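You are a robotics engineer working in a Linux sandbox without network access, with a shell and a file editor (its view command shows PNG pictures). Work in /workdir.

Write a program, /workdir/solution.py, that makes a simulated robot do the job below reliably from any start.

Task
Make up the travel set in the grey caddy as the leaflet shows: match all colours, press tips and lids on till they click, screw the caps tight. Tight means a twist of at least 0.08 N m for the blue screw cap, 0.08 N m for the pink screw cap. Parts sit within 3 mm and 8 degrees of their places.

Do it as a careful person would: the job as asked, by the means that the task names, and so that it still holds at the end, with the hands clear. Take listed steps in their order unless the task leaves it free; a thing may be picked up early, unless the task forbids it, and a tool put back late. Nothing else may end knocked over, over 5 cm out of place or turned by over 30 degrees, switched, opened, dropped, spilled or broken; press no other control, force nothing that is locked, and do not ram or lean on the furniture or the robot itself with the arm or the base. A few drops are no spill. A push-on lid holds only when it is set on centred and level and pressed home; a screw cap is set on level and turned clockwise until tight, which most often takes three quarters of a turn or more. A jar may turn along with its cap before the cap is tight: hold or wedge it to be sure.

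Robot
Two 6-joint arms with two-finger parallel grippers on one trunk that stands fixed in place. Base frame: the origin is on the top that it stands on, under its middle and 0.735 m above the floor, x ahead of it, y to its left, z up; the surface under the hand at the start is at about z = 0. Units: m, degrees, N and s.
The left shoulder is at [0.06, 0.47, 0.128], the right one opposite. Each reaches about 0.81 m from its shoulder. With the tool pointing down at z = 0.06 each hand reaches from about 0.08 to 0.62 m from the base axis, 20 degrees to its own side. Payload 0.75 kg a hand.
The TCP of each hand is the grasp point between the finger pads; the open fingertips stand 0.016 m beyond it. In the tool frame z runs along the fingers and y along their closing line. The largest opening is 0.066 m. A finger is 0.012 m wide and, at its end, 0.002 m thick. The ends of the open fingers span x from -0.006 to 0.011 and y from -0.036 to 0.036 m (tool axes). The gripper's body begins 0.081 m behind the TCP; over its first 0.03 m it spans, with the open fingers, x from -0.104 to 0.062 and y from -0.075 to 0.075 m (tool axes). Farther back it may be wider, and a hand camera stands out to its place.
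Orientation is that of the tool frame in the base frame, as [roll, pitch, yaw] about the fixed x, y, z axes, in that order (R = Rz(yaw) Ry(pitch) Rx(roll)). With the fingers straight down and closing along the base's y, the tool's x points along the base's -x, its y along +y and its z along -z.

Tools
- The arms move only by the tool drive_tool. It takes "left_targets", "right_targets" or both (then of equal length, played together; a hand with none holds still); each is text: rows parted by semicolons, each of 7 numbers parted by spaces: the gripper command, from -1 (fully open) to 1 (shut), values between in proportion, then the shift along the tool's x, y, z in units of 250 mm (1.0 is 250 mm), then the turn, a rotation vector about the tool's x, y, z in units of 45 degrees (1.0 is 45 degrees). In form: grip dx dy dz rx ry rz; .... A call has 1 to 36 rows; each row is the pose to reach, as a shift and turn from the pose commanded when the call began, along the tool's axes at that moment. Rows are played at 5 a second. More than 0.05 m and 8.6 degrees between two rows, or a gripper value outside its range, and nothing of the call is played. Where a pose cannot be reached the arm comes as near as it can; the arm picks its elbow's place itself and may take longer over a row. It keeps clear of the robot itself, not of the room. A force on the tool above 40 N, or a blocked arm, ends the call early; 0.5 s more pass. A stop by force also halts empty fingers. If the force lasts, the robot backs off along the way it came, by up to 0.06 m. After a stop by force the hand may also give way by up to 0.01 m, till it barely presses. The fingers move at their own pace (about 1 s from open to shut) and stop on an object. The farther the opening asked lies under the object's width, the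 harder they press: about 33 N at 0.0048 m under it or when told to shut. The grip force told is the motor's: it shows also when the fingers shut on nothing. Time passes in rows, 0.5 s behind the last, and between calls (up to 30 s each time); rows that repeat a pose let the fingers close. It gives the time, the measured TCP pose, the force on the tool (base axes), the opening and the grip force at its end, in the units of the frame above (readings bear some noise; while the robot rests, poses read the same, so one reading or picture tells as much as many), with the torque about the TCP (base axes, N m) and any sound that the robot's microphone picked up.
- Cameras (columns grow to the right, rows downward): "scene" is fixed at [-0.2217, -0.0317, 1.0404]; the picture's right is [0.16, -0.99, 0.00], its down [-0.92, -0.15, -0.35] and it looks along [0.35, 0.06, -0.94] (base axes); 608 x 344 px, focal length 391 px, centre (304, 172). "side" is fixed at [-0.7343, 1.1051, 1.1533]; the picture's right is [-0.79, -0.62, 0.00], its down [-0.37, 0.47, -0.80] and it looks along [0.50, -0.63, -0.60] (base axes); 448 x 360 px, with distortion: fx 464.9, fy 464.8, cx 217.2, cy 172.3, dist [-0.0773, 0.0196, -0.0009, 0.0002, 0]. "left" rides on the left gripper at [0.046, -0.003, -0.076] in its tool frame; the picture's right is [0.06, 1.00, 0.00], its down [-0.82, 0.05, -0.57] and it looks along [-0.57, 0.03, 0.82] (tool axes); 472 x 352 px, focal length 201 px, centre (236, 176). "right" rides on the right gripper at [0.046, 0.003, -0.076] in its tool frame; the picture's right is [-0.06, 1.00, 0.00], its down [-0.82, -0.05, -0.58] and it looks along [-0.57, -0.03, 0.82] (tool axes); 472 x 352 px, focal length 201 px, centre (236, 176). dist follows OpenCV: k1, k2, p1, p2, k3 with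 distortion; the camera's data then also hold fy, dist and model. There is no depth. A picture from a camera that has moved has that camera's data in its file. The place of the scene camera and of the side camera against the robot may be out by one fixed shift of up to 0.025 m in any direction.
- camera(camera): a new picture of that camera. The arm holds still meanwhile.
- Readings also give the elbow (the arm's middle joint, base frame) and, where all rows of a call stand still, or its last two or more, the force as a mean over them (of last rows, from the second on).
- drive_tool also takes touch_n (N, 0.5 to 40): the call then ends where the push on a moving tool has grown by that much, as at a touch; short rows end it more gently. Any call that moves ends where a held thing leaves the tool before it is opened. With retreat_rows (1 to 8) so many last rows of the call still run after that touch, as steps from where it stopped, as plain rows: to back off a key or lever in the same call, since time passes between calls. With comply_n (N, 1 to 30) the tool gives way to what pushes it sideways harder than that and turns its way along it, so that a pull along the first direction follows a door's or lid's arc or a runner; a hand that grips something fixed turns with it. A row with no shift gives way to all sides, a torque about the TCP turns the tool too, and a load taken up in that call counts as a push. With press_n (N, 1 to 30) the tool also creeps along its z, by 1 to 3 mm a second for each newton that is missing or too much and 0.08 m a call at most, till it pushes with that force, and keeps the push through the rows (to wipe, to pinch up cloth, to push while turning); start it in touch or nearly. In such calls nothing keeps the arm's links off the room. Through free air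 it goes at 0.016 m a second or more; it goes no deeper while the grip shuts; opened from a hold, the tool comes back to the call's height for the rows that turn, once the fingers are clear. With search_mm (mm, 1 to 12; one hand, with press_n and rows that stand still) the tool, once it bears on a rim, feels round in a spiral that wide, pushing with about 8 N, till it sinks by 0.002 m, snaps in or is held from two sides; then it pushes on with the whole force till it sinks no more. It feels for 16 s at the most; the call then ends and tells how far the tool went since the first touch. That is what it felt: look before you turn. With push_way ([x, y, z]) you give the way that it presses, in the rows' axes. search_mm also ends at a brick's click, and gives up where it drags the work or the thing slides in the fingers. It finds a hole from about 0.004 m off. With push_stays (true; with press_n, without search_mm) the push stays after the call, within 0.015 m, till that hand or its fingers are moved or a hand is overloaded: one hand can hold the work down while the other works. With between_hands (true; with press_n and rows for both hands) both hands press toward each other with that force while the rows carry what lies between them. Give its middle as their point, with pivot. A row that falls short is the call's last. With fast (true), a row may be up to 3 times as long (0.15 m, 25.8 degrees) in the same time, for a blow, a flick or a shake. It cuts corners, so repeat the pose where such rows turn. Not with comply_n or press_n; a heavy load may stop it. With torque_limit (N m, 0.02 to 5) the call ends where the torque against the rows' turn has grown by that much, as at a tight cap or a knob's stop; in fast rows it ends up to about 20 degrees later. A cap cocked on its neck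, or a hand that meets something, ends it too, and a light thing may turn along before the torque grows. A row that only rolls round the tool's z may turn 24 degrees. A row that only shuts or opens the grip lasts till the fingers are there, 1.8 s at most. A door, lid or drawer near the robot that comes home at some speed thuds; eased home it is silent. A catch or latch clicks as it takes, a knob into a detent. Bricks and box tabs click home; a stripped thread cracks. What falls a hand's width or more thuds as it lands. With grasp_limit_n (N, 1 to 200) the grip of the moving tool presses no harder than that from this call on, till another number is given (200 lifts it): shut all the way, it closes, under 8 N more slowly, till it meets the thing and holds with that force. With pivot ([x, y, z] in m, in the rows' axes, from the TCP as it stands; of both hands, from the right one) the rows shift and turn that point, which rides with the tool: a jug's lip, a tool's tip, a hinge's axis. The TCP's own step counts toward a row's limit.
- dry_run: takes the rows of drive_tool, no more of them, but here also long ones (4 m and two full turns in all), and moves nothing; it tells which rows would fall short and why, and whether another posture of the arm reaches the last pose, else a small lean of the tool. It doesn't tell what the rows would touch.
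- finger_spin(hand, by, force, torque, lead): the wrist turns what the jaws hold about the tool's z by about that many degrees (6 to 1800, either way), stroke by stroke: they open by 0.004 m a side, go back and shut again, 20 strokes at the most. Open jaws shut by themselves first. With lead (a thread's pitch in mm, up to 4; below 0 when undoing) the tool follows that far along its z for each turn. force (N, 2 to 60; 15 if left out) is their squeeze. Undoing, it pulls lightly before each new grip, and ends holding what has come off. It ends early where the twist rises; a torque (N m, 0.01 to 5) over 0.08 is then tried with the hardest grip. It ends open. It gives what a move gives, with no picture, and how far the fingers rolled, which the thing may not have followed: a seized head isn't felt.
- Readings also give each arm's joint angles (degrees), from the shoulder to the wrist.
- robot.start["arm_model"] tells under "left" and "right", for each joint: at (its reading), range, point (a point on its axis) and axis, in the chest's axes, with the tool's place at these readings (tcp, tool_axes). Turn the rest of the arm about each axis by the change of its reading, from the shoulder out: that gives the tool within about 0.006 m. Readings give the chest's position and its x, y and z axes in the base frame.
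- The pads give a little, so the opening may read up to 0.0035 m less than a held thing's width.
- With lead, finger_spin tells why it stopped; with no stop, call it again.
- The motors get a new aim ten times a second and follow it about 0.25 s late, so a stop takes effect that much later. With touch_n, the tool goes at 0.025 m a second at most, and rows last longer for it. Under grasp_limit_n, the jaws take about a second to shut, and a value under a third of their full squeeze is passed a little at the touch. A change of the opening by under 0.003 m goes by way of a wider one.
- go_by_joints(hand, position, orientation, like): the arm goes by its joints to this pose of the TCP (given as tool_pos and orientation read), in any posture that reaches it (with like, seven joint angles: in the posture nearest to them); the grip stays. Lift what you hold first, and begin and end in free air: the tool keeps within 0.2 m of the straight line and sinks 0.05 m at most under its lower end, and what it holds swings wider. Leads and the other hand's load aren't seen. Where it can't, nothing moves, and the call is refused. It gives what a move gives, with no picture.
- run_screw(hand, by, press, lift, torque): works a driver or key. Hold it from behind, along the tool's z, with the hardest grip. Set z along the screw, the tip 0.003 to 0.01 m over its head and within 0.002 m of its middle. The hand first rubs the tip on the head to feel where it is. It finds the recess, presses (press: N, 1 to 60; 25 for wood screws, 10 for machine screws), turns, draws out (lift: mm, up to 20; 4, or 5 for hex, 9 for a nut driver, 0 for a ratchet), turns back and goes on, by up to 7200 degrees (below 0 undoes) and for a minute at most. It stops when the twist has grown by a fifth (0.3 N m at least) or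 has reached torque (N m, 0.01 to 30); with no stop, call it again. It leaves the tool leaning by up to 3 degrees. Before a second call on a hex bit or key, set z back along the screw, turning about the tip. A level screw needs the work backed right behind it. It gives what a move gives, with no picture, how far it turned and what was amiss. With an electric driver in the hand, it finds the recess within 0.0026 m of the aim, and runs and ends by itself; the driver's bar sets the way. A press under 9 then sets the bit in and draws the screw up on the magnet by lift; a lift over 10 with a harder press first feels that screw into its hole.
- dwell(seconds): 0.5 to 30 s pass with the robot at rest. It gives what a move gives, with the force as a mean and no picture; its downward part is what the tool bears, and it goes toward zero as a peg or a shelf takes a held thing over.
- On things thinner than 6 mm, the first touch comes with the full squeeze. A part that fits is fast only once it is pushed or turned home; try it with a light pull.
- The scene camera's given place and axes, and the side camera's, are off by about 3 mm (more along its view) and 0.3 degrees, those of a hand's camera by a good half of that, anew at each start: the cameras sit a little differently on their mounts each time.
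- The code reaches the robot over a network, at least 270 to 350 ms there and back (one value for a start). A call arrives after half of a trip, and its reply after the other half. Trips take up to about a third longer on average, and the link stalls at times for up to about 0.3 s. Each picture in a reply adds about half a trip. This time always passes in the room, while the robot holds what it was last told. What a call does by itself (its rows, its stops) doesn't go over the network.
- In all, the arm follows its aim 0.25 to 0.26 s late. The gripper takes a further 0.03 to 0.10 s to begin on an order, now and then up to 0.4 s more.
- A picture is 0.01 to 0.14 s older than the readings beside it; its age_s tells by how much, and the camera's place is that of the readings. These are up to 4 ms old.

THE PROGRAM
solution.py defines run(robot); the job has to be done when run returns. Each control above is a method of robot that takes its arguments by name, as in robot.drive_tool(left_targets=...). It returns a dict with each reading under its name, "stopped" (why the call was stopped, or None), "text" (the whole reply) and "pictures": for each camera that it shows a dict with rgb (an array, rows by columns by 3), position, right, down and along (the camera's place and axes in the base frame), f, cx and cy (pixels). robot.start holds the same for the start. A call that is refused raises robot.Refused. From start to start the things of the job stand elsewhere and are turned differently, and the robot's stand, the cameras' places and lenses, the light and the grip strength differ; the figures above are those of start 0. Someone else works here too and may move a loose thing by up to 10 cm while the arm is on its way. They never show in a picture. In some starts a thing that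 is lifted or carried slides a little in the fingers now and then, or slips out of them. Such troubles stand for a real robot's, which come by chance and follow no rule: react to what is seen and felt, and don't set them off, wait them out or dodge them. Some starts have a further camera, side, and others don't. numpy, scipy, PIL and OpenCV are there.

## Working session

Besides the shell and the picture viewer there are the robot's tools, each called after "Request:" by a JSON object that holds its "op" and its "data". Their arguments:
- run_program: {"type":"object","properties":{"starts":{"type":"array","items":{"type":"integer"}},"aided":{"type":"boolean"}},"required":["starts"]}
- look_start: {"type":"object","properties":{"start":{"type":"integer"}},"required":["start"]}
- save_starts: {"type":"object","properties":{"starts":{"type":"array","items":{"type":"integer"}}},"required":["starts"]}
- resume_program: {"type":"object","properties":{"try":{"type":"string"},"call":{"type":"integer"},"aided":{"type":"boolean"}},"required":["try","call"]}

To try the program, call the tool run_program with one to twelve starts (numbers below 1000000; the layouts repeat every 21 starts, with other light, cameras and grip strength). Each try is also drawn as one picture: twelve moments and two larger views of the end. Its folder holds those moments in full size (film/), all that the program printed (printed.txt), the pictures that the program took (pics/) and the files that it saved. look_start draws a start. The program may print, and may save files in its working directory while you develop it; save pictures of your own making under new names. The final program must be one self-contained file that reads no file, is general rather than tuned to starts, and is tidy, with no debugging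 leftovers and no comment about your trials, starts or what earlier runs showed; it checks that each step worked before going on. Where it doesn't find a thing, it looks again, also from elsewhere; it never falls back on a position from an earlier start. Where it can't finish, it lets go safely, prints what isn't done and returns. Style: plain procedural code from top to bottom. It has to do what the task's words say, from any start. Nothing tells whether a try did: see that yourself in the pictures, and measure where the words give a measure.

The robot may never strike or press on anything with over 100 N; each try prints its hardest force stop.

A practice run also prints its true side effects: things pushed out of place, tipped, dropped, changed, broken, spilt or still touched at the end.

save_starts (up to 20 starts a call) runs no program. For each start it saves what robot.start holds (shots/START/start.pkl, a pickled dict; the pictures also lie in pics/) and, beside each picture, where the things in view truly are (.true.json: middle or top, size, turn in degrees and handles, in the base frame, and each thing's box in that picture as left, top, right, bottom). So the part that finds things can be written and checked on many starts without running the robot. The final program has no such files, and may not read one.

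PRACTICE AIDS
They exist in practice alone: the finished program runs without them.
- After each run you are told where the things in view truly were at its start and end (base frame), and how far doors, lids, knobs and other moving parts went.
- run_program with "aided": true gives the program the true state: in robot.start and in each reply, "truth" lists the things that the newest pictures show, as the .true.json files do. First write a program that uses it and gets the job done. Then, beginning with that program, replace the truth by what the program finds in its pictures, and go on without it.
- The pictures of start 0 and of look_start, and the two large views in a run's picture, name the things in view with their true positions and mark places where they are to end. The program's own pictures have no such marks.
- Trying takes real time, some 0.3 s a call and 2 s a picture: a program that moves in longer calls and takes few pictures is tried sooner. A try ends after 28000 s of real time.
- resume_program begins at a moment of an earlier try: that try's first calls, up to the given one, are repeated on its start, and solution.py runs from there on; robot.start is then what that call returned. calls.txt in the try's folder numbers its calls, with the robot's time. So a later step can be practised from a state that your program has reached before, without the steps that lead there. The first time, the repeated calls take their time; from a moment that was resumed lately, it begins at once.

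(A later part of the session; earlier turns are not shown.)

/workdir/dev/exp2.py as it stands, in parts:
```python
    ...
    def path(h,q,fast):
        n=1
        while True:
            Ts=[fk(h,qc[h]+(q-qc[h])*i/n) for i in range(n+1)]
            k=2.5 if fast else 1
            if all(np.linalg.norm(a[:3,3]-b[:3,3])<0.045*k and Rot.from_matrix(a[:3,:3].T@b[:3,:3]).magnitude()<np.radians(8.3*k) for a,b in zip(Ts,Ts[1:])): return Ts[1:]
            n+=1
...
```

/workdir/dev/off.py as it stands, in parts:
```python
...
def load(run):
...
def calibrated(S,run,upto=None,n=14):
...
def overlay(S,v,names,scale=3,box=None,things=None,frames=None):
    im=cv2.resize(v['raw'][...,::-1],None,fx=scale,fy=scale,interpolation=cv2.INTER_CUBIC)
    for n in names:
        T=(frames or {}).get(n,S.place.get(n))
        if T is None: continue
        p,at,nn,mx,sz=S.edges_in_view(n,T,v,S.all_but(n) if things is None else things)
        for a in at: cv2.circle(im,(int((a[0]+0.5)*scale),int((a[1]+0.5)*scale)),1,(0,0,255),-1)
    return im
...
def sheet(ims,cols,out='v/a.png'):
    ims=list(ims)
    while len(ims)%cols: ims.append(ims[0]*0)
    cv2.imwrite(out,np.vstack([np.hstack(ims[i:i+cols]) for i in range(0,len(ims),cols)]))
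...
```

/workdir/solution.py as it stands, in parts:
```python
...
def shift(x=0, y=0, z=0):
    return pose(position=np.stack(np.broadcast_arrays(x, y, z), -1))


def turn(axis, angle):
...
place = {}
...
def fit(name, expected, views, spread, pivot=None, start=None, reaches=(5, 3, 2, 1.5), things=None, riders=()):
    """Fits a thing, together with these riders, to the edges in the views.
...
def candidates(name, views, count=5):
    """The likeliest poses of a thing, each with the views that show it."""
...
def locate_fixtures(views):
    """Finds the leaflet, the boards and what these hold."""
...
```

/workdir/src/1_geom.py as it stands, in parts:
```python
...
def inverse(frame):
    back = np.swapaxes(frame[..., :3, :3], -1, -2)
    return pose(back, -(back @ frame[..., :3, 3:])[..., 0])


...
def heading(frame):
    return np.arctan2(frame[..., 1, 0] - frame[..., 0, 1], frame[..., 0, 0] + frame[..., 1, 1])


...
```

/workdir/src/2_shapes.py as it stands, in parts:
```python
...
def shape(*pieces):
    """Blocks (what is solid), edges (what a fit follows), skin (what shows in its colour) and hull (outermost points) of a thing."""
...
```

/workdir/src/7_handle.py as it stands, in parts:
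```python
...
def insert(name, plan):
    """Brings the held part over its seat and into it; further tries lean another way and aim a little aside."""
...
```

```bash
cd /workdir; cut -c1-150 runs/034_start122/dbg.txt | head -36; grep twist runs/034_start122/dbg.txt | tail -5 | cut -c1-120
```

```text
[0 0] ==  blue tip loose
[0 0] PLAN blue tip cost=4.21 effort=1.79 hand=left slant=1.26 spin=0.00 opening=0.03 release=0.02 turn=5.76 (0 17 2 11) from [100.0 220.0 14.5] 104.0
[0 0] SHOVE None
[2 368]   review blue tip 0.93 43.50 [-2.2 -1.4 0.2]
[2 368]   review blue cap 1.00 26.94 [-1.9 -0.2 0.1]
[2 368]   review pink cap 0.98 61.98 [-3.1 -0.8 -0.9]
[2 368]   review applicator 1.00 2.97 [-0.0 -0.1 -0.0]
[4 371]   loose blue tip 0.95 55.03 [0.4 0.1 0.9 -0.1 -0.2 0.2] tilt 103.95
[6 373]   loose blue tip 0.78 99.13 [0.3 -0.2 1.0 0.0 0.0 -0.1] tilt 103.99
[7 375]     trim [-0.5 0.2 1.0] [0.1 0.4 -0.1]
[8 375]   loose blue tip 0.79 154.98 [0.1 0.0 0.4 0.1 0.2 -0.2] tilt 104.18
[9 378]     squeeze 5 13.60 4.30
[10 380]     squeeze 200 9.50 3.50
[10 380]   gripped 9.50
[10 380]   hold [0.7 0.0 -3.1 0.1 -0.1 0.0]
[11 380]   held blue tip 0.78 49.36 [0.6 -0.3 0.0 0.0 0.1 0.0]
[14 386]   held blue tip 0.76 46.70 [0.7 -0.3 0.0 -0.0 -0.0 0.0]
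[14 386]   caddy False 0.81 165.79 [1.1 -0.4 0.5 -0.1 -0.0 -0.0]
[14 386]   host blue bottle 0.73 38.32 [0.1 -0.0 -0.0 -0.6 0.1 0.0]
[14 386]   way [0.2 -1.0 0.0] [0.2 -1.0 -0.0]
[16 388]   held blue tip 0.79 47.71 [0.6 -0.4 0.0 -0.0 -0.0 0.1]
[16 388]   caddy False 0.79 190.72 [0.1 0.5 0.9 0.1 -0.1 -0.0]
[16 388]   host blue bottle 0.92 68.64 [0.0 -0.0 -0.0 -0.5 0.1 0.2]
[16 388]     trim [-0.3 0.3 0.9] [-0.1 0.3 0.3]
[16 388]   hover [-1.2 0.2 3.0 0.3 13.0 -0.3]
[17 390]   dip [-4.4 0.1 -4.0 1.2 13.4 -0.8] 2.70
[18 392]   slide [-1.1 1.8 -4.0 0.8 13.3 0.0] 1.10
[19 394]   straight [-1.2 0.7 -5.3 0.7 0.7 -0.1] 1.00
[20 396]   sink [-0.3 0.3 -5.6 0.4 0.2 0.1] 3.90
[21 398]    > drive_tool heard: snap
[21 398]   press 7.00 [-0.0 3.2 -6.8 0.6 -1.5 -1.3] 14.20
[25 402]   caddy False 0.81 61.98 [-1.0 -1.4 0.2 0.1 -0.1 0.2]
[25 402]   host blue bottle 0.86 9.00 [-0.0 -0.0 -0.0 0.1 -0.1 0.0]
[25 402]   in seat blue tip 0.45 24.55 free 21.86 [2.0 3.3 -1.4 -6.4 3.2 2.7] [0.0 0.1 2.6 0.1 0.3 0.0]
[25 402]   bare 0.051808357 0.00 [300.5] [300.6]
[25 402] ==  blue cap loose
[103 528]   twist 79.26 [-0.4 -0.1 -0.8] 0.03 4.20 20.90
[104 530]   twist 55.26 [-0.3 0.2 -1.1] 0.08 6.80 20.90
[105 532]   twist 31.57 [-0.2 0.4 -1.0] 0.13 4.60 20.90
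[106 534]   twist 7.58 [-0.1 0.5 -1.0] 0.18 0.50 20.90
[107 535]   twist -16.12 [-0.0 0.6 -1.1] 0.24 1.30 20.90
```

```bash
cd /workdir; grep -n "TROUBLE\|SLID\|EARLY\|MOVED\|SHOVE (\|pop\|thud\|crack\|REFUSED\|stopped\|PLAN\|SCREW\|leaflet" runs/030_start115/dbg.txt | cut -c1-230; ls runs/030_start115/film
```

```text
15:[48 65] PLAN blue bottle cost=4.10 effort=0.02 hand=left slant=-1.68 spin=1.57 opening=0.04 release=0.04 turn=0.00 stop=[311.4 343.5 13.0 90.0] (0 38 7 26) from [64.9 170.8 21.4] 90.09
40:[74 129] PLAN blue bottle cost=2.05 effort=1.09 hand=left slant=0.84 spin=4.71 opening=0.04 release=0.04 turn=0.00 (0 38 7 26) from [340.4 360.0 12.1] 89.79
71:[103 173] PLAN pink bottle cost=0.01 effort=0.00 hand=left slant=0.00 spin=3.14 opening=0.04 release=0.04 turn=-3.14 (0 38 7 26) from [212.7 37.7 32.8] 0.22
105:[136 218] PLAN blue tip cost=0.03 effort=0.00 hand=left slant=0.00 spin=0.00 opening=0.03 release=0.02 turn=4.19 (0 15.50 3 11) from [-4.8 201.3 13.2] 0.12
139:[163 256] PLAN pink tip cost=0.07 effort=0.04 hand=left slant=0.00 spin=5.24 opening=0.03 release=0.02 turn=0.26 (0 15.50 3 11) from [214.5 347.9 12.8] 0.18
178:[193 298] PLAN blue cap cost=6.80 effort=3.43 hand=left slant=1.47 spin=6.02 opening=0.03 release=0.03 turn=-4.97 (0 19 4 23) from [260.6 251.3 9.9] 89.96
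199:[214 332] TROUBLE blue cap the seat of the blue cap does not show
208:[227 354] PLAN pink cap cost=2.09 effort=1.13 hand=left slant=0.84 spin=0.00 opening=0.04 release=0.03 turn=1.57 (0 21 8 23) from [3.4 244.7 10.5] 90.22
246:[264 414] SCREW pink cap left 77.31 13
317:[325 510] PLAN blue cap cost=2.51 effort=0.22 hand=left slant=1.26 spin=0.00 opening=0.04 release=0.03 turn=5.50 (0 21 8 23) from [400.7 419.1 10.5] 90.73
369:[372 583] SCREW blue cap left 77.73 13
437:[428 675] PLAN case cost=0.64 effort=0.57 hand=left slant=0.21 spin=2.62 opening=0.04 release=0.03 turn=0.00 (-18 14 2.50 24) from [75.0 -122.4 19.6] 7.82
451:[443 696] TROUBLE case the caddy is not where it was
462:[459 720] PLAN case cost=0.45 effort=0.39 hand=left slant=0.21 spin=2.62 opening=0.04 release=0.03 turn=0.00 (-18 14 2.50 24) from [339.7 360.1 8.1] 0.80
495:[493 768] PLAN green lid cost=1.97 effort=1.56 hand=right slant=0.00 spin=0.00 opening=0.05 release=0.04 turn=0.79 (0 5.50 1.50 29) from [190.0 -274.9 15.2] 44.86
500:[498 777] TROUBLE green lid the green lid lies otherwise than it seemed
502:[499 780] PLAN white lid cost=4.30 effort=0.70 hand=right slant=-0.42 spin=0.00 opening=0.05 release=0.04 turn=0.00 stop=[360.0 -420.0 0.0 0.0] (0 5.50 1.50 29) from [50.5 -330.0 6.6] 0.11
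519:[521 813] PLAN white lid cost=1.19 effort=0.39 hand=right slant=0.21 spin=0.00 opening=0.05 release=0.04 turn=2.62 (0 5.50 1.50 29) from [358.7 -420.8 5.4] 0.02
552:[550 857] PLAN green lid cost=2.15 effort=0.39 hand=right slant=0.21 spin=2.09 opening=0.05 release=0.04 turn=0.26 (0 5.50 1.50 29) from [189.3 -274.0 13.4] 0.00
589:[582 904] PLAN mirror cost=0.04 effort=0.03 hand=right slant=0.00 spin=3.14 opening=0.02 release=0.01 turn=0.00 (0 33 7 4) from [204.8 -191.1 35.8] 2.01
620:[614 946] PLAN applicator cost=0.01 effort=0.00 hand=left slant=0.00 spin=0.00 opening=0.03 release=0.02 turn=0.26 (0 36 6 12) from [197.7 230.2 38.0] 0.61
00_0s.png
01_37s.png
02_65s.png
03_129s.png
04_190s.png
05_238s.png
06_327s.png
07_409s.png
08_568s.png
09_780s.png
10_865s.png
11_1007s.png
```

View /workdir/runs/030_start115/film.png

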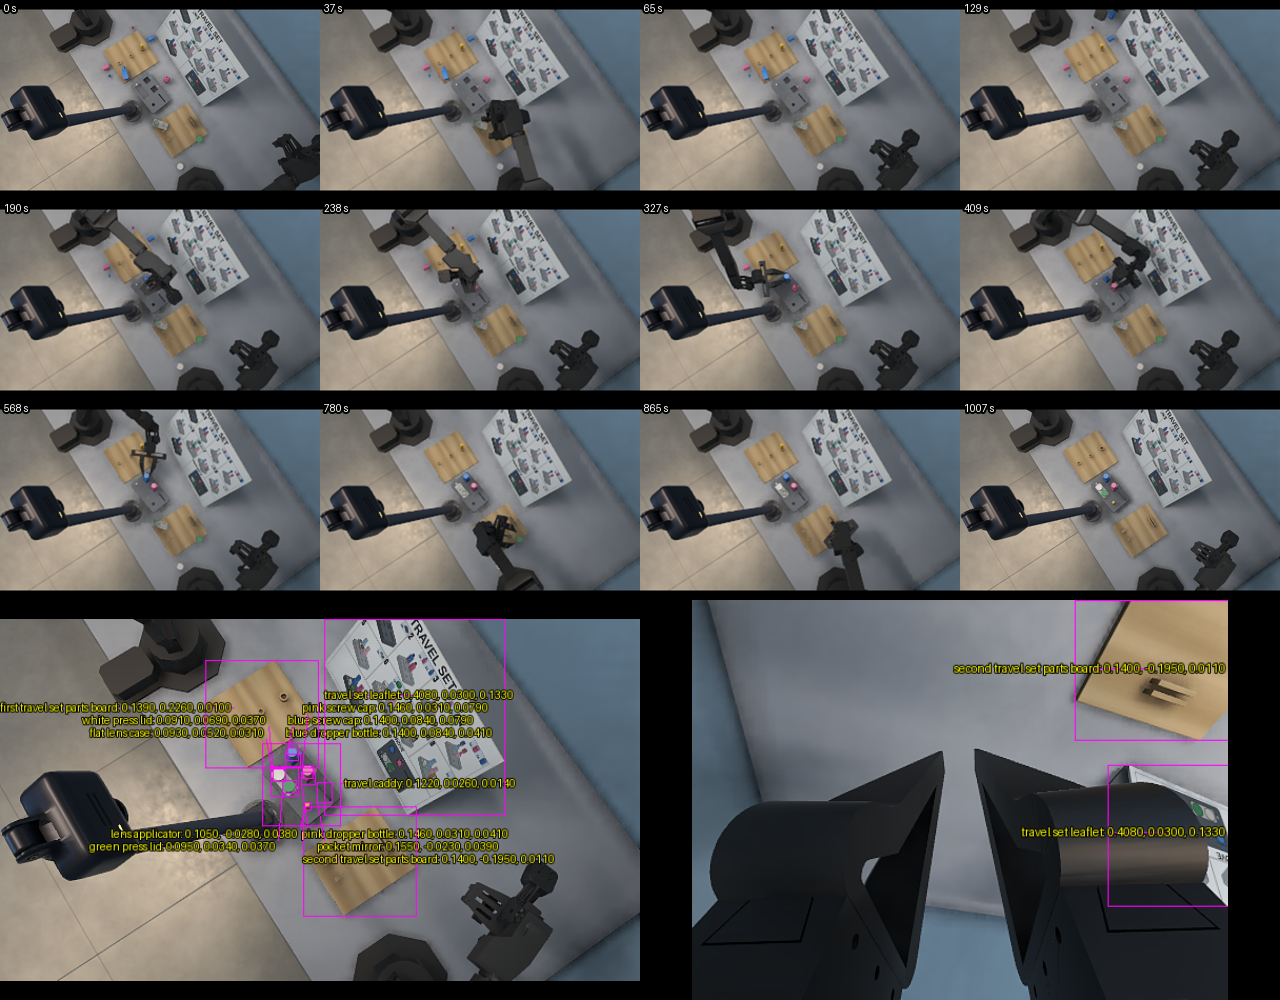

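```bash
cd /workdir; python3 - <<'E'
import cv2,glob,numpy as np
f=sorted(glob.glob('runs/030_start115/film/*.png'))
a=cv2.imread(f[0]);print(a.shape)
h,w=a.shape[:2]
g=lambda x:np.float32(cv2.imread(x,0)[int(.1*h):int(.42*h),int(.64*w):int(.8*w)])
for x in f: print(x[-12:],np.round(cv2.phaseCorrelate(g(f[0]),g(x))[0],1))
E
sed -n '178,207p;437,461p' runs/030_start115/dbg.txt | cut -c1-170; sed -n 1,14p runs/030_start115/dbg.txt | cut -c1-200
```

```text
(400, 640, 3)
lm/00_0s.png [0. 0.]
m/01_37s.png [0. 0.]
m/02_65s.png [0.1 0. ]
/03_129s.png [0.1 0. ]
/04_190s.png [ 2.8 -1.1]
/05_238s.png [ 1.1 -0.8]
/06_327s.png [9.2 0.8]
/07_409s.png [9.2 0.8]
/08_568s.png [12.  2.]
/09_780s.png [11.7  2.3]
/10_865s.png [12.   2.1]
11_1007s.png [12.6  1.5]
[193 298] PLAN blue cap cost=6.80 effort=3.43 hand=left slant=1.47 spin=6.02 opening=0.03 release=0.03 turn=-4.97 (0 19 4 23) from [260.6 251.3 9.9] 89.96
[193 298] SHOVE None
[195 308]   review blue cap 0.80 58.15 [-0.1 1.3 -0.7]
[195 308]   review applicator 1.00 10.60 [-0.8 -1.1 0.1]
[197 310]   loose blue cap 0.90 84.14 [-0.6 0.0 0.6 -0.0 -0.0 0.2] tilt 90.06
[199 312]   loose blue cap 0.92 179.21 [-0.1 -0.1 -0.1 0.0 0.1 0.1] tilt 90.14
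[200 314]     trim [-0.7 0.0 0.4] [-0.2 0.1 -0.2]
[201 314]   loose blue cap 0.88 263.76 [-0.0 -0.1 -0.0 0.0 0.1 0.0] tilt 90.24
[202 316]   gripped 21.20
[202 316]   hold [-0.3 0.0 -1.0 0.3 -0.0 0.0]
[203 316]   held blue cap 0.72 75.50 [0.0 0.2 -0.0 -0.0 0.3 0.1]
[206 323]   held blue cap 0.86 95.85 [0.3 0.2 -0.0 -0.0 0.1 0.2]
[206 323]   caddy False 0.00 0.00 [0.0 0.0 0.0 0.0 0.0 0.0]
[206 323]   way [0.2 -1.0 0.0] [0.2 -1.0 -0.0]
[208 325]   held blue cap 0.84 93.24 [0.2 0.3 -0.0 -0.0 0.1 0.1]
[208 325]   caddy False 0.79 10.18 [4.9 -1.4 0.3 0.1 0.1 -2.4]
[208 325]     trim [0.1 1.1 -4.5] [0.1 -0.5 -0.0]
[209 327]     trim [0.1 1.1 1.1] [0.1 -0.4 -0.1]
[210 328]     trim [-0.3 0.0 0.7] [-0.2 -0.0 -0.0]
[214 332]   held blue cap 0.63 59.36 [0.1 0.2 0.0 -0.0 0.1 0.4]
[214 332]   caddy False 0.55 26.83 [-0.1 0.7 -0.6 0.3 0.0 -0.9]
[214 332] TROUBLE blue cap the seat of the blue cap does not show
[217 340]   held blue cap 0.73 81.56 [0.5 0.1 0.0 -0.0 0.3 0.2]
[219 344]   down [1.0 0.7 20.7 0.1 -0.4 0.1] 1.30
[220 345]   down [-0.4 -0.7 8.3 -0.1 0.3 0.1] 1.40
[221 347]   down [-0.0 -0.9 3.5 -0.1 -0.1 0.2] 1.40
[222 348]   down [0.2 -1.0 -0.5 -0.2 -0.1 0.2] 0.70
[223 350]   down [0.7 -1.3 -2.3 -0.2 -0.1 0.1] 5.60
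[227 354]   review blue cap 0.88 79.35 [0.6 -0.9 -0.7]
[227 354] ==  pink cap loose
[428 675] PLAN case cost=0.64 effort=0.57 hand=left slant=0.21 spin=2.62 opening=0.04 release=0.03 turn=0.00 (-18 14 2.50 24) from [75.0 -122.4 19.6] 7.82
[428 675] SHOVE None
[430 679]   review case 0.90 224.28 [-0.2 -0.0 0.9]
[432 681]   loose case 0.80 217.91 [-0.2 -0.2 0.1 -0.6 -0.2 0.2] tilt 8.48
[434 683]   loose case 0.77 420.32 [0.3 0.1 -0.1 -0.0 -0.4 0.3] tilt 8.49
[435 685]     trim [0.1 -0.5 -1.2] [-0.3 -0.2 0.3]
[436 686]     trim [-0.9 1.2 0.6] [0.4 0.1 -0.4]
[437 687]     trim [-0.2 -0.5 0.7] [-0.0 0.1 -0.3]
[438 687]   loose case 0.75 609.22 [0.0 -0.1 -0.1 -0.2 -0.1 -0.1] tilt 8.65
[439 689]   gripped 23.00
[439 689]   hold [-0.4 0.1 0.1 0.1 -0.2 0.2]
[440 689]   held case 0.60 146.97 [0.5 -0.1 -0.1 0.1 0.0 1.1]
[443 696]   held case 0.46 113.95 [0.5 -0.0 -0.1 0.1 0.0 1.3]
[443 696]   caddy False 0.39 34.28 [1.2 2.1 -2.6 -0.2 0.5 -1.1]
[443 696] TROUBLE case the caddy is not where it was
[446 702]   held case 0.47 116.96 [0.6 0.1 0.0 0.0 -0.0 1.2]
[448 705]   down [0.5 0.7 18.6 0.3 0.2 0.1] 1.10
[449 707]   down [0.1 -0.1 7.7 -0.1 0.1 -0.1] 0.90
[450 708]   down [0.2 0.3 3.5 0.0 0.0 0.0] 0.30
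[451 710]   down [-0.5 0.5 0.4 0.1 0.0 0.2] 0.80
[452 711]   down [-0.1 0.4 -1.1 -0.0 -0.0 -0.0] 5.80
[456 716]   review case 0.90 231.39 [-0.3 0.2 -0.4]
[456 716] ==  case loose
[459 720]   caddy False 0.80 221.21 [-0.2 0.5 -0.1 0.2 0.1 -0.0]
[459 720] ==  case loose
[48 65] misses [2.9 1.2 3.3 2.4 1.9 1.6 2.8 3.6 1.4 2.5 1.9 1.3 0.4]
[48 65]   holder applicator 0.69 112.60 [197.5 230.5 8.0 0.6]
[48 65]   holder mirror 0.63 172.73 [203.8 -191.1 6.8 2.0]
[48 65] found blue bottle loose ([64.9 170.8 21.4] 90.09 0.81 0.75)
[48 65] found pink bottle loose ([212.7 37.7 32.8] 0.22 0.80 0.94)
[48 65] found blue cap loose ([260.6 252.3 11.3] 90.03 0.79 0.78)
[48 65] found pink cap loose ([3.6 245.3 11.6] 90.17 0.80 0.91)
[48 65] found blue tip loose ([-4.6 201.8 12.7] 0.04 0.77 0.65)
[48 65] found pink tip loose ([215.8 348.5 13.1] 0.01 0.82 0.80)
[48 65] found green lid loose ([190.0 -274.9 15.2] 44.86 0.80 0.84)
[48 65] found case loose ([75.0 -122.4 19.6] 7.82 0.81 0.82)
[48 65] found white lid loose ([50.5 -330.0 6.6] 0.11 0.83 0.96)
[48 65] CHECKPOINT survey call 48
[48 65] ==  blue bottle loose
```

```bash
cd /workdir; export OMP_NUM_THREADS=1; cat dev/snap.py | head -30; grep -n "leaflet" src/*.py | cut -c1-220; grep -n "def locate_fixtures" -A42 src/5_find.py; cat > t107.py <<'E'
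import sys,pickle,glob;sys.path.insert(0,'dev')
import numpy as np, solution as S
for run in sorted(glob.glob('runs/030*')):
    sn=pickle.load(open(run+'/snap.pkl','rb'));c=min(k for k in sn if k>55);p=sn[c][0]
    F=p['leaflet']@S.inverse(S.LEAFLET_PANEL);print(run[-3:],np.round(F[:3,3]*1000),round(S.heading(F)/S.DEG,1),'caddy',np.round(p['caddy'][:3,3]*1000))
E
python3 t107.py
```

```text
"State before each look of a run: from snap.pkl, or by replaying the log through the run's own program."
import copy,importlib.util,os,pickle,sys
sys.path.insert(0,'/workdir/dev')
from off import *
def snaps(run,program='/tmp/sol_mock.py'):
    f='/workdir/runs/%s/snap.pkl'%run
    if not os.path.exists(f):
        log=load(run);refs=pickle.load(open('runs/%s/log.pkl'%run,'rb'))[1]
        spec=importlib.util.spec_from_file_location('old',program);O=importlib.util.module_from_spec(spec);spec.loader.exec_module(O)
        O.dbg=lambda *a:0;out={}
        class R:
            class Refused(Exception): pass
            start=log[0][2];k=0
            def __getattr__(s,name):
                def call(**kw):
                    if refs and refs[0][0]==s.k+1 and refs[0][1]==name: raise s.Refused(refs.pop(0)[2])
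                    s.k+=1;assert log[s.k][0]==name,(s.k,name,log[s.k][0])
                    if name=='camera': out[s.k]=copy.deepcopy((O.place,O.status,O.arms))
                    return log[s.k][2]
                return call
        try: O._job(R())
        except AssertionError as e: print('diverged',e)
        pickle.dump(out,open(f,'wb'))
    return pickle.load(open(f,'rb'))
_cache={}
def at(S,run,call):
    "puts the state before that look into S and gives the view"
    if run not in _cache: _cache[run]=(load(run),snaps(run))
    log,sn=_cache[run];p,st,a=copy.deepcopy(sn[call])
    for n in p:
src/2_shapes.py:107:    'leaflet': shape(slab(422, 299, -160, 0, at=(0, 151.5), marks={2: 'any'}),
src/5_find.py:131:    if name in ('leaflet', 'case', *HOLDERS):
src/5_find.py:149:    Pixels that the fingers or other parts account for have none; colour on the leaflet or off the table counts less.
src/5_find.py:155:        if name != 'leaflet':
src/5_find.py:156:            near, far = mapped(inverse(place['leaflet']), eye), mapped(inverse(place['leaflet']), floor)
src/5_find.py:158:            plain &= (far[:, Z] > 0) | (abs(on_panel - SHAPES['leaflet']['centre']) > SHAPES['leaflet']['half'])[:, :2].any(1)
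src/5_find.py:160:        if name != 'leaflet':
src/5_find.py:166:    most = 0.4 + 0.6 * (plain if name == 'leaflet' else view['plain'])
src/5_find.py:198:    if name == 'leaflet':
src/5_find.py:220:    if name in ('leaflet', 'case'):
src/5_find.py:236:    tipping = 0 if name in ('leaflet', *HOLDERS) else 8 * DEG
src/5_find.py:253:        some = views_on(point, views, blocking if name == 'leaflet' else {**blocking, 'leaflet': place['leaflet']})
src/5_find.py:260:        if name != 'leaflet' and distance(mapped(frame, SHAPES[name]['hull']), solid, 0.0).min() < -0.008:
src/5_find.py:385:    """Finds the leaflet, the boards and what these hold."""
src/5_find.py:386:    frames = [frame for frame, _, _ in candidates('leaflet', views, 3)] + [place['leaflet']]
src/5_find.py:388:        trials = [fit('leaflet', frame, views, (8, 8, 1, 0.3, 0.3, 3), reaches=(8, 6, 4, 3, 2)) for frame in frames]
src/5_find.py:389:        place['leaflet'] = max(trials, key=lambda trial: trial['count'])['pose']
src/5_find.py:390:        picture = pose(position=mapped(place['leaflet'], SHAPES['leaflet']['skin'][:, :3].mean(0)))
src/5_find.py:391:        frames = picture @ turn(Z, np.arange(-6, 7, 3) * DEG) @ inverse(picture) @ place['leaflet']
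src/6_plan.py:36:    body = {name: frame for name, frame in things.items() if name in FURNITURE and name != 'table' or name == 'leaflet'}
src/9_run.py:9:# The leaflet's steps.
src/9_run.py:20:    place.update(FURNITURE, leaflet=shift(0.355, 0, 0) @ turn(Z, -90 * DEG) @ LEAFLET_PANEL)
384:def locate_fixtures(views):
385-    """Finds the leaflet, the boards and what these hold."""
386-    frames = [frame for frame, _, _ in candidates('leaflet', views, 3)] + [place['leaflet']]
387-    for _ in range(2):
388-        trials = [fit('leaflet', frame, views, (8, 8, 1, 0.3, 0.3, 3), reaches=(8, 6, 4, 3, 2)) for frame in frames]
389-        place['leaflet'] = max(trials, key=lambda trial: trial['count'])['pose']
390-        picture = pose(position=mapped(place['leaflet'], SHAPES['leaflet']['skin'][:, :3].mean(0)))
391-        frames = picture @ turn(Z, np.arange(-6, 7, 3) * DEG) @ inverse(picture) @ place['leaflet']
392-    for view in views:
393-        view.pop('plain', None)
394-    for board in HOLDERS:
395-        locate_holder(board, views)
112 [386.   8.  -1.] -91.6 caddy [129. -43.   0.]
113 [386.  11.   0.] -86.1 caddy [169. -38.   0.]
114 [392.  11.  -1.] -82.6 caddy [151.  14.   0.]
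115 [362.  13.  -9.] -85.2 caddy [116.  24.   1.]
116 [364.  23.  -1.] -90.7 caddy [128. -51.   0.]
117 [385. -23.  -1.] -89.5 caddy [152. -45.   0.]
118 [377.  36.  -1.] -89.7 caddy [141.  -1.   0.]
119 [392.  -7.  -0.] -86.8 caddy [172. -82.   0.]
120 [368. -41.  -0.] -93.0 caddy [143. -27.   0.]
121 [375. -10.  -0.] -90.1 caddy [163. -56.   0.]
122 [387.  15.  -1.] -88.7 caddy [151. -43.   0.]
123 [374. -37.  -1.] -88.2 caddy [129. -47.   0.]
```

```bash
cd /workdir; sed -n 1,275p src/5_find.py | sed -n '100,275p'; sed -n '105,110p' src/2_shapes.py; cat t37.py
```

```text
         'case': ((0,), ()), 'applicator': ((90,), (0,)), 'mirror': ((90,), (0,)), 'board': ((0,), ())}
# What each board holds upright, and where.
HOLDERS = {'left board': ('applicator', (0, 65, 8)), 'right board': ('mirror', (0, 66, 8))}
HELD_UPRIGHT = ('applicator', 'mirror')
# The turn about its axis that leaves a part as it was; those not named are round.
SYMMETRY = {'bottle': 90, 'case': 360, 'mirror': 360}
# Radii of rings that span the hollow of a cap or lid.
HOLLOW = {'cap': (2.5, 4.5, 6.5, 9.7), 'lid': (2, 5, 8, 10, 11.3, 12.5)}
LOOSE = ('blue bottle', 'pink bottle', 'blue cap', 'pink cap', 'blue tip', 'pink tip', 'green lid', 'case', 'white lid')


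def kind(name):
    return name.split()[-1]


def middle_of(name, frame):
    return mapped(frame, SHAPES[name]['centre'])


def ground(points):
    """Height of the table, board or caddy under each point."""
    heights = np.zeros(points.shape[:-1])
    for name, top in (('left board', BOARD_TOP), ('right board', BOARD_TOP), ('caddy', CADDY_TOP)):
        if name in place:
            over = (abs(mapped(inverse(place[name]), points)[..., :2]) < SHAPES[name]['half'][:2] - 1.5 * MM).all(-1)
            heights[over] = top * MM
    return heights


def dropped(name, frames):
    """The poses, raised or lowered till the thing touches the ground."""
    if name in ('leaflet', 'case', *HOLDERS):
        return frames
    points = mapped(frames, SHAPES[name]['hull'])
    return shift(z=(ground(points) - points[..., Z]).max(-1)) @ frames


def silhouette(view, name):
    mask = np.zeros(view['fingers'].shape, np.uint8)
    local = mapped(inverse(view['camera']) @ place[name], SHAPES[name]['hull'])
    if local[:, Z].min() > 0.02:
        outline = cv2.convexHull(np.round(pixels(view, local)).astype(np.int32))
        cv2.polylines(cv2.fillConvexPoly(mask, outline, 1), [outline], True, 1, 3)
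    return mask


def evidence(view, name):
    """What each pixel says for a thing's colour, and whether it has a say at all.

    Pixels that the fingers or other parts account for have none; colour on the leaflet or off the table counts less.
    """
    if 'plain' not in view:
        at = np.mgrid[:view['fingers'].shape[0]:4, :view['fingers'].shape[1]:4][::-1].reshape(2, -1).T + 1.5
        floor, eye = on_level(view, at, 0), view['camera'][:3, 3]
        plain = on_table(floor)
        if name != 'leaflet':
            near, far = mapped(inverse(place['leaflet']), eye), mapped(inverse(place['leaflet']), floor)
            on_panel = near + (far - near) * (near[Z] / (near[Z] - far[:, Z:]))
            plain &= (far[:, Z] > 0) | (abs(on_panel - SHAPES['leaflet']['centre']) > SHAPES['leaflet']['half'])[:, :2].any(1)
        plain = cv2.resize(plain.reshape(-1, (view['fingers'].shape[1] + 3) // 4).astype(np.float32), view['fingers'].shape[::-1])
        if name != 'leaflet':
            view['plain'] = plain
    say = 1 - view['fingers']
    for other in SEATS:
        if other in place and other != name:
            say &= 1 - silhouette(view, other)
    most = 0.4 + 0.6 * (plain if name == 'leaflet' else view['plain'])
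    colour = cv2.dilate(tone(view, SHAPES[name]['colour']), np.ones((3, 3) if name == 'case' else (1, 1)))
    return cv2.merge([np.clip(colour, -0.3 if name == 'case' else -0.8, most) * say, say.astype(np.float32)])


def coverage(name, frames, views, maps, stride=1):
    """For each pose: how much of the picture speaks for it less how much against it, and how much has a say."""
    stride = 1 if name == 'white lid' else stride
    total, skin = np.zeros(frames.shape[:-2] + (2,)), SHAPES[name]['skin'][::stride]
    shows = rotated(frames, unit(skin[:, 3:]))[..., Z] > (0.5 if name == 'white lid' else -2)
    for view, image in zip(views, maps):
        seen = inverse(view['camera']) @ frames
        local, faces = mapped(seen, skin[:, :3]), rotated(seen, skin[:, 3:])
        sizes = np.maximum(-(faces * local).sum(-1), 0) * shows * (local[..., Z] > 0.03) / np.maximum(local[..., Z], 0.03) ** 3
        weight = stride * view['focal'] ** 2 * length(middle_of(name, seen))[..., None] / 0.25
        total += weight * (sample(image, pixels(view, local)) * sizes[..., None]).sum(-2)
    return total[..., 0], total[..., 1]


def views_on(point, views, things):
    """Indices of the views that have the point in sight."""
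    chosen = []
    for k, view in enumerate(views):
        local = mapped(inverse(view['camera']), point)
        inside = (abs(pixels(view, local) - view['middle']) < view['middle'] + 20).all()
        if local[Z] > 0.03 and inside and not hidden(view, point[None], things)[0]:
            chosen.append(k)
    return chosen


def rest_poses(name):
    """The ways in which a thing may lie, with the middle of what shows in its colour at the origin."""
    if name == 'leaflet':
        return turn(Z, np.arange(-120, -59, 10) * DEG) @ turn(X, 62 * DEG) @ shift(*-SHAPES[name]['skin'][:, :3].mean(0))
    about = SHAPES[name]['skin'][:, :3].mean(0)
    frames = []
    for tilt in sum(RESTS[kind(name)], ()):
        span = 360 if tilt % 180 else {'board': 180, 'mirror': 180, 'bottle': 90}.get(kind(name), 1)
        frames.append(turn(Z, np.arange(0, span, 22.5) * DEG) @ turn(X, tilt * DEG) @ shift(*-about))
    frames = np.concatenate(frames)
    return shift(z=-mapped(frames, SHAPES[name]['hull'])[..., Z].max(-1)) @ frames if name == 'white lid' else frames


def patches(image, level):
    """Middle (pixels) and area of each patch over this level, save the faint ones."""
    _, labels, stats, middles = cv2.connectedComponentsWithStats((image > level).astype(np.uint8))
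    return [(middles[k], stats[k, cv2.CC_STAT_AREA]) for k in np.unique(labels[image > max(level, 0.45)])]


def seeds_of(name, views, maps):
    """Rest poses laid on each patch of the thing's colour."""
    rests = rest_poses(name)
    usual = length(SHAPES[name]['skin'][:, 3:]).sum() / 4
    heights = -mapped(rests, SHAPES[name]['hull'])[..., Z].min(-1)
    if name in ('leaflet', 'case'):
        heights = -rests[:, Z, 3] + 4 * MM * (name == 'case')
    for view, image in zip(views, maps):
        for at, area in patches(image[..., 0], 0.15) + patches(image[..., 0], 0.7) * (name == 'white lid'):
            points = on_level(view, at[None], heights[:, None])[:, 0]
            share = area / usual * (length(points[0] - view['camera'][:3, 3]) / view['focal']) ** 2
            if area >= 5 and 0.08 < share < 6 and on_table(points[0]) and SIDE.get(name.split()[0], 0) * points[0, Y] >= 0:
                frames = shift(*points.T) @ rests
                lifts = (dropped(name, frames) - frames)[:, Z, 3]
                yield points[0] + lifts[0] * UP, dropped(name, shift(*on_level(view, at[None], (heights + lifts)[:, None])[:, 0].T) @ rests)


def improved(name, frame, views, maps):
    """Searches round a pose for one that covers its colour better."""
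    rng = np.random.default_rng(0)
    size = SHAPES[name]['half'][:2].min() * 1.4
    tipping = 0 if name in ('leaflet', *HOLDERS) else 8 * DEG
    spread = np.r_[[min(0.3 * size, 0.02) + 0.002] * 2, 0.003 * (name == 'case'), tipping, tipping, 12 * DEG]
    for scale in (1, 1, 0.7, 0.5, 0.35, 0.25):
        about = pose(position=mapped(frame, SHAPES[name]['skin'][:, :3].mean(0)))
        steps = rng.normal(0, 1, (48, 6)) * spread * scale * rng.integers(0, 2, (48, 2))[:, [0, 0, 0, 1, 1, 0]]
        frames = dropped(name, nudged(about, steps) @ inverse(about) @ frame)
        frame = frames[coverage(name, frames, views, maps, 2)[0].argmax()]
    return frame


def candidates(name, views, count=5):
    """The likeliest poses of a thing, each with the views that show it."""
    maps = [evidence(view, name) for view in views]
    blocking = {other: place[other] for other in ('mast', 'mast foot', 'caddy', 'left base', 'right base')}
    solid = {other: frame for other, frame in all_but(name, 'table', 'caddy', *HOLDERS).items()}
    found = []
    for point, frames in seeds_of(name, views, maps):
        some = views_on(point, views, blocking if name == 'leaflet' else {**blocking, 'leaflet': place['leaflet']})
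        gains = coverage(name, frames, [views[k] for k in some], [maps[k] for k in some], 4)[0]
        for k in np.argsort(-gains)[:3]:
            if gains[k] > 0:
                found.append((gains[k], frames[k], some))
    chosen = []
    for _, frame, some in sorted(found, key=lambda entry: -entry[0]):
        if name != 'leaflet' and distance(mapped(frame, SHAPES[name]['hull']), solid, 0.0).min() < -0.008:
            continue
        if all(length(middle_of(name, frame) - middle_of(name, other)) > 0.012 or frame[:3, Z] @ other[:3, Z] < 0.8 for other, _ in chosen):
            chosen.append((frame, some))
        if len(chosen) == count:
            break
    for frame, some in chosen:
        own, own_maps = [views[k] for k in some], [maps[k] for k in some]
        yield improved(name, frame, own, own_maps), own, own_maps


def centre_of(name, frame):
    return pose(position=middle_of(name, frame))


def may_lean(name, frame, flat=False):
    'mast': shape(post(26, 0, 490), post(95, 520, 690, (75, 0))),
    'left base': shape(slab(228, 216, 0, 84, 97, (-3, 0)), post(53, 84, 165), slab(220, 190, 0, 84, 70, (-90, 0))),
    'leaflet': shape(slab(422, 299, -160, 0, at=(0, 151.5), marks={2: 'any'}),
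                     slab(112, 69, -0.1, 0, 5, at=(102, 49.5), colour='dark')),
    'caddy': shape(slab(170, 104, 0, CADDY_TOP, 8, marks={2: 'any'}),
                   patch(26.7, 26.7, 2, CADDY_TOP, POCKETS['blue bottle'], 'dark'),
import sys;sys.path.insert(0,'dev')
from off import *
RUNS=['006_start0','009_start1','015_start2','006_start3','006_start4','006_start5','018_start6','006_start7','006_start8','006_start9','007_start10']+['018_start%d'%k for k in(11,12,13,14,15,16)]+['007_start17','018_start18','018_start19']
if __name__=='__main__':
  import solution as S
  for run in RUNS:
    log,V=calibrated(S,run);tr=truths(log,V[13]['call']+1)
    if run==RUNS[0]: print(tr['case'])
    print(run,len(V),[(n,t['tilt']) for n,t in tr.items() if t.get('tilt',0)>1.5],'missing',[n for n in S.SEATS if n not in tr])
```

```bash
cd /workdir; export OMP_NUM_THREADS=1; sed -n 1,99p src/5_find.py; grep -n "def calibrated" -A22 dev/off.py; grep -n "def fit" -A48 src/4_see.py
```

```text
# ---------------------------------------------------------------- finding things

def blobs(view, colour, least=4):
    """Middle (pixels) and area of each patch of this colour."""
    mask = ((tone(view, colour) > 0) & (view['fingers'] == 0)).astype(np.uint8)
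    _, _, stats, middles = cv2.connectedComponentsWithStats(mask)
    keep = stats[1:, cv2.CC_STAT_AREA] >= least
    return middles[1:][keep], stats[1:, cv2.CC_STAT_AREA][keep]


def on_level(view, at, height):
    """Where the rays through these pixels meet a level plane."""
    rays = rotated(view['camera'], np.c_[(at - view['middle']) / view['focal'], np.ones(len(at))])
    eye = view['camera'][:3, 3]
    return eye + rays * ((height - eye[Z]) / np.minimum(rays[:, Z], -1e-3))[..., None]


def on_table(points):
    return (points[..., X] > -0.13) & (points[..., X] < 0.52) & (abs(points[..., Y]) < 0.56)


def caddy_in(view, guesses=(), least=0.6):
    """The caddy's pose as this one view has it, found by pairs of its coloured dots; None if it doesn't show."""
    eye, dots, guesses = view['camera'][:3, 3], [], list(guesses)
    for colour in ('blue', 'pink', 'green'):
        at, areas = blobs(view, colour, 3)
        points = on_level(view, at, CADDY_TOP * MM)
        usual = np.pi * (DOTS[colour][2] * MM * view['focal'] / mapped(inverse(view['camera']), points)[:, Z]) ** 2
        keep = on_table(points) & (areas < 2.5 * usual) & (areas > 0.15 * usual)
        dots += [(np.r_[DOTS[colour][:2], CADDY_TOP] * MM, point) for point in points[keep]]
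    for k, (own_a, a) in enumerate(dots):
        for own_b, b in dots[:k]:
            scale = length(own_b - own_a) / length(b - a)
            if 0.82 < scale < 1.22:
                yaw = np.arctan2(*(b - a)[1::-1]) - np.arctan2(*(own_b - own_a)[1::-1])
                guesses.append(shift(*(eye + scale * (a - eye))) @ turn(Z, yaw) @ shift(*-own_a))
    quick = [fit('caddy', guess, [view], (8, 8, 8, 4, 4, 4), reaches=(6, 4), things={}) for guess in guesses]
    best = None
    for trial in sorted(quick, key=lambda trial: -trial['count'])[:3]:
        trial = fit('caddy', trial['pose'], [view], (20, 20, 20, 8, 8, 8), reaches=(5, 3, 3, 2, 1.5), things={})
        if trial['share'] > least and trial['count'] > (best['count'] if best else 70):
            best = trial
    return best


def calibrate(sightings):
    """Fits both arms' joint errors and camera mounts to sightings of the caddy; gives the caddy's pose."""
    spread = np.r_[[3 * DEG] * 6, [2 * MM] * 3, [0.2 * DEG] * 3, 0.025 * DEG, 0.02 * DEG, 0.12 * DEG, 4 * MM, 4 * MM, 1.5 * MM]
    guess = upright(shift(z=-sightings[0]['pose'][Z, 3]) @ sightings[0]['pose'])

    def adopt(values):
        for hand, own in zip(HANDS, values[:36].reshape(2, 18) * spread):
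            arms[hand].update(error=own[:6], mount=arms[hand]['given mount'] @ nudged(pose(), own[6:12]),
                              flex=FLEX + [0, own[12], own[13], own[14], own[14], 0], base=shift(*own[15:]))
        return nudged(guess, [values[36] * 0.05, values[37] * 0.05, 0, 0, 0, values[38] * 0.2])

    def misses(values):
        caddy, result = adopt(values), [values]
        for hand in HANDS:
            own = [s for s in sightings if s['view']['hand'] == hand]
            if own:
                cameras = tool_pose(hand, np.array([s['view']['q'] for s in own])) @ arms[hand]['mount']
                result += [s['scale'] @ offset(camera @ s['seen'], caddy) for s, camera in zip(own, cameras)]
        return np.concatenate(result)

    for sighting in sightings:
        play_of_joints = jacobian(sighting['view']['hand'], sighting['view']['q'], guess[:3, 3]) * 0.04 * DEG
        doubt = np.linalg.inv(sighting['information'] + np.eye(6)) + play_of_joints @ play_of_joints.T
        sighting['scale'] = np.linalg.cholesky(np.linalg.inv(doubt)).T
    values = least_squares(misses, np.zeros(39), max_nfev=8).x
    values = least_squares(misses, values, loss='soft_l1', max_nfev=10).x
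    for sighting, miss in zip(sorted(sightings, key=lambda s: s['view']['hand']), misses(values)[39:].reshape(-1, 6)):
        sighting['miss'] = length(miss)
    return adopt(values)


def balance_colours(views):
    for hand in HANDS:
        colours = np.vstack([view['raw'][::4, ::4][view['fingers'][::4, ::4] == 0] for view in views if view['hand'] == hand])
        plain = colours[(colours.min(1) > 100) & (colours.max(1) < 245) & (colours.min(1) > 0.72 * colours.max(1))]
        cast = np.median(plain / plain.mean(1, keepdims=True), 0)
        arms[hand]['balance'] = cast.max() / cast


def sight_caddy(views, guesses=()):
    sightings = []
    for view in views:
        found = caddy_in(prepare(view), guesses)
        if found:
            sightings.append({**found, 'view': view, 'seen': inverse(view['camera']) @ found['pose']})
    return sightings


# ---------------------------------------------------------------- finding parts

# Tilts in which each kind of part comes to rest on a level face, and others to try for one that leans on something.
RESTS = {'bottle': ((0, 90), (50,)), 'cap': ((0, 90, 180), ()), 'tip': ((0, 104, 65), ()), 'lid': ((0, 90, 180), (20,)),
31:def calibrated(S,run,upto=None,n=14):
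32-    "views with the calibration of the first n pictures (cached)"
33-    log=load(run);V=views_of(S,log,upto);f='v/cal_%s.pkl'%run.replace('runs/','')
34-    for h in S.HANDS: S.learn_mount(h,V[:n])
35-    for v in V[n:]: v['q']=S.joints_in_picture(v)
36-    if not os.path.exists(f):
37-        S.balance_colours(V[:n]);sg=S.sight_caddy(V[:n]);c=S.calibrate(sg);sg=S.sight_caddy(V[:n],[c]);c=S.calibrate(sg);print(run,'miss',np.array([x['miss'] for x in sg]))
38-        pickle.dump((c,{h:{k:S.arms[h][k] for k in('error','flex','base','mount','balance')} for h in S.HANDS}),open(f,'wb'))
39-    c,a=pickle.load(open(f,'rb'))
40-    for h in a: S.arms[h].update(a[h])
41-    S.place['caddy']=c
42-    return log,[S.prepare(v) for v in V]
43-def true_frame(S,t,tr):
44-    "truth pose (upright) in the calibrated frame, through the caddy"
45-    c=tr['caddy'];W=S.place['caddy']@S.inverse(S.shift(*c['centre'][:2],0)@S.turn(2,c['yaw']*S.DEG))
46-    W=S.shift(*(S.place['caddy'][:2,3]-c['centre'][:2]),0)
47-    return W@S.shift(*t['centre'][:2],t['foot_top_z'][0])@S.turn(2,t['yaw']*S.DEG)
48-def overlay(S,v,names,scale=3,box=None,things=None,frames=None):
49-    im=cv2.resize(v['raw'][...,::-1],None,fx=scale,fy=scale,interpolation=cv2.INTER_CUBIC)
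50-    for n in names:
51-        T=(frames or {}).get(n,S.place.get(n))
52-        if T is None: continue
53-        p,at,nn,mx,sz=S.edges_in_view(n,T,v,S.all_but(n) if things is None else things)
177:def fit(name, expected, views, spread, pivot=None, start=None, reaches=(5, 3, 2, 1.5), things=None, riders=()):
178-    """Fits a thing, together with these riders, to the edges in the views.
179-
180-    It may move from the expected pose by about spread: mm along and degrees about the axes of pivot. Gives the
181-    pose, the share of its edges that were found, their number, and what they tell about the move.
182-    """
183-    pivot = pose(position=expected[:3, 3]) if pivot is None else pivot
184-    things = all_but(name) if things is None else things
185-    stiffness = np.diag(1 / (np.array(spread) * [MM, MM, MM, DEG, DEG, DEG]) ** 2)
186-    home_pose = inverse(pivot) @ expected
187-    move = pose() if start is None else inverse(pivot) @ start @ inverse(home_pose)
188-    members = {name: home_pose, **{rider: home_pose @ inverse(place[name]) @ place[rider] for rider in riders}}
189-    for reach in reaches:
190-        found = []
191-        for view in views:
192-            for member, frame in members.items():
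193-                points, at, normals, mixes, sizes = edges_in_view(member, pivot @ move @ frame, view, things)
194-                along, strength = find_edges(view, at, normals, mixes, reach)
195-                found.append((view, mapped(frame, points), at + along[:, None] * normals, normals, sizes, strength))
196-        for _ in range(3):
197-            information, pull, matched, total = np.zeros((6, 6)), np.zeros(6), 0.0, 1e-6
198-            for view, points, at, normals, sizes, strength in found:
199-                seen = inverse(view['camera']) @ pivot
200-                levers = rotated(move, points)
201-                local = mapped(seen, levers + move[:3, 3])
202-                misses = ((pixels(view, local) - at) * normals).sum(1)
203-                slopes = np.c_[normals, -(normals * local[:, :2]).sum(1) / local[:, 2]] * view['focal'] / local[:, 2:]
204-                slopes = slopes @ seen[:3, :3]
205-                rows = np.c_[slopes, np.cross(levers, slopes)]
206-                if edge_on(name, expected, view):
207-                    across = np.outer(home_pose[:3, Y], home_pose[:3, Y])
208-                    rows = np.c_[rows[:, :3] @ across, rows[:, 3:] - rows[:, 3:] @ across]
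209-                weights = sizes * strength / (1 + (misses / (0.3 * reach)) ** 2) / 0.5 ** 2
210-                information += rows.T @ (rows * weights[:, None])
211-                pull += rows.T @ (weights * misses)
212-                matched += (sizes * (strength > 0.3) * (abs(misses) < 0.8)).sum()
213-                total += sizes.sum()
214-            move = nudged(move, -np.linalg.solve(information + stiffness, pull + stiffness @ offset(move, pose())))
215-    return {'pose': pivot @ move @ home_pose, 'share': matched / total, 'count': matched, 'total': total, 'information': information,
216-            'move': offset(move, pose()) / [MM, MM, MM, DEG, DEG, DEG]}
```

```bash
cd /workdir; export OMP_NUM_THREADS=1; cat > t108.py <<'E'
import sys;sys.path.insert(0,'dev')
from off import *
import solution as S
S.dbg=lambda *a:0
run=sys.argv[1]
log,V=calibrated(S,run);V=V[:14]
for fr,_,_ in S.candidates('leaflet',V,3):
    F=fr@S.inverse(S.LEAFLET_PANEL);t=S.fit('leaflet', fr, V, (8, 8, 1, 0.3, 0.3, 3), reaches=(8, 6, 4, 3, 2));G=t['pose']@S.inverse(S.LEAFLET_PANEL)
    print(np.round(F[:3,3]*1000),round(S.heading(F)/S.DEG,1),'->',np.round(G[:3,3]*1000),round(S.heading(G)/S.DEG,1),round(t['count']),round(t['share'],2))
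S.locate_fixtures(V);got=S.place['leaflet']
x,y,a=map(float,sys.argv[2:5]);T=S.shift(x/1000,y/1000,0)@S.turn(2,a*S.DEG)@S.LEAFLET_PANEL
for fr in (got,T):
    t=S.fit('leaflet', fr, V, (8, 8, 1, 0.3, 0.3, 3), reaches=(8, 6, 4, 3, 2));G=t['pose']@S.inverse(S.LEAFLET_PANEL);print(np.round(G[:3,3]*1000),round(S.heading(G)/S.DEG,1),round(t['count']),round(t['share'],2),t['total'])
ims=[overlay(S,v,['leaflet'],1) for v in V]
sheet(ims,4)
E
python3 t108.py 030_start115 388 45 -92
```

```text
030_start115 miss [2.93 1.21 3.31 2.35 1.95 1.64 2.77 3.62 1.43 2.5  1.92 1.29 0.41]
[413.  21.  -0.] -103.2 -> [416.  32.  -5.] -102.8 103 0.27
[423.  21.  -0.] -106.3 -> [424.  27.  -4.] -106.0 103 0.28
[422.  12.  -0.] -107.8 -> [425.  24.  -2.] -107.1 93 0.24
[363.  14.  -9.] -85.4 112 0.23 490.4261037889371
[386.  51.  -1.] -90.9 387 0.81 475.98065655877156
```

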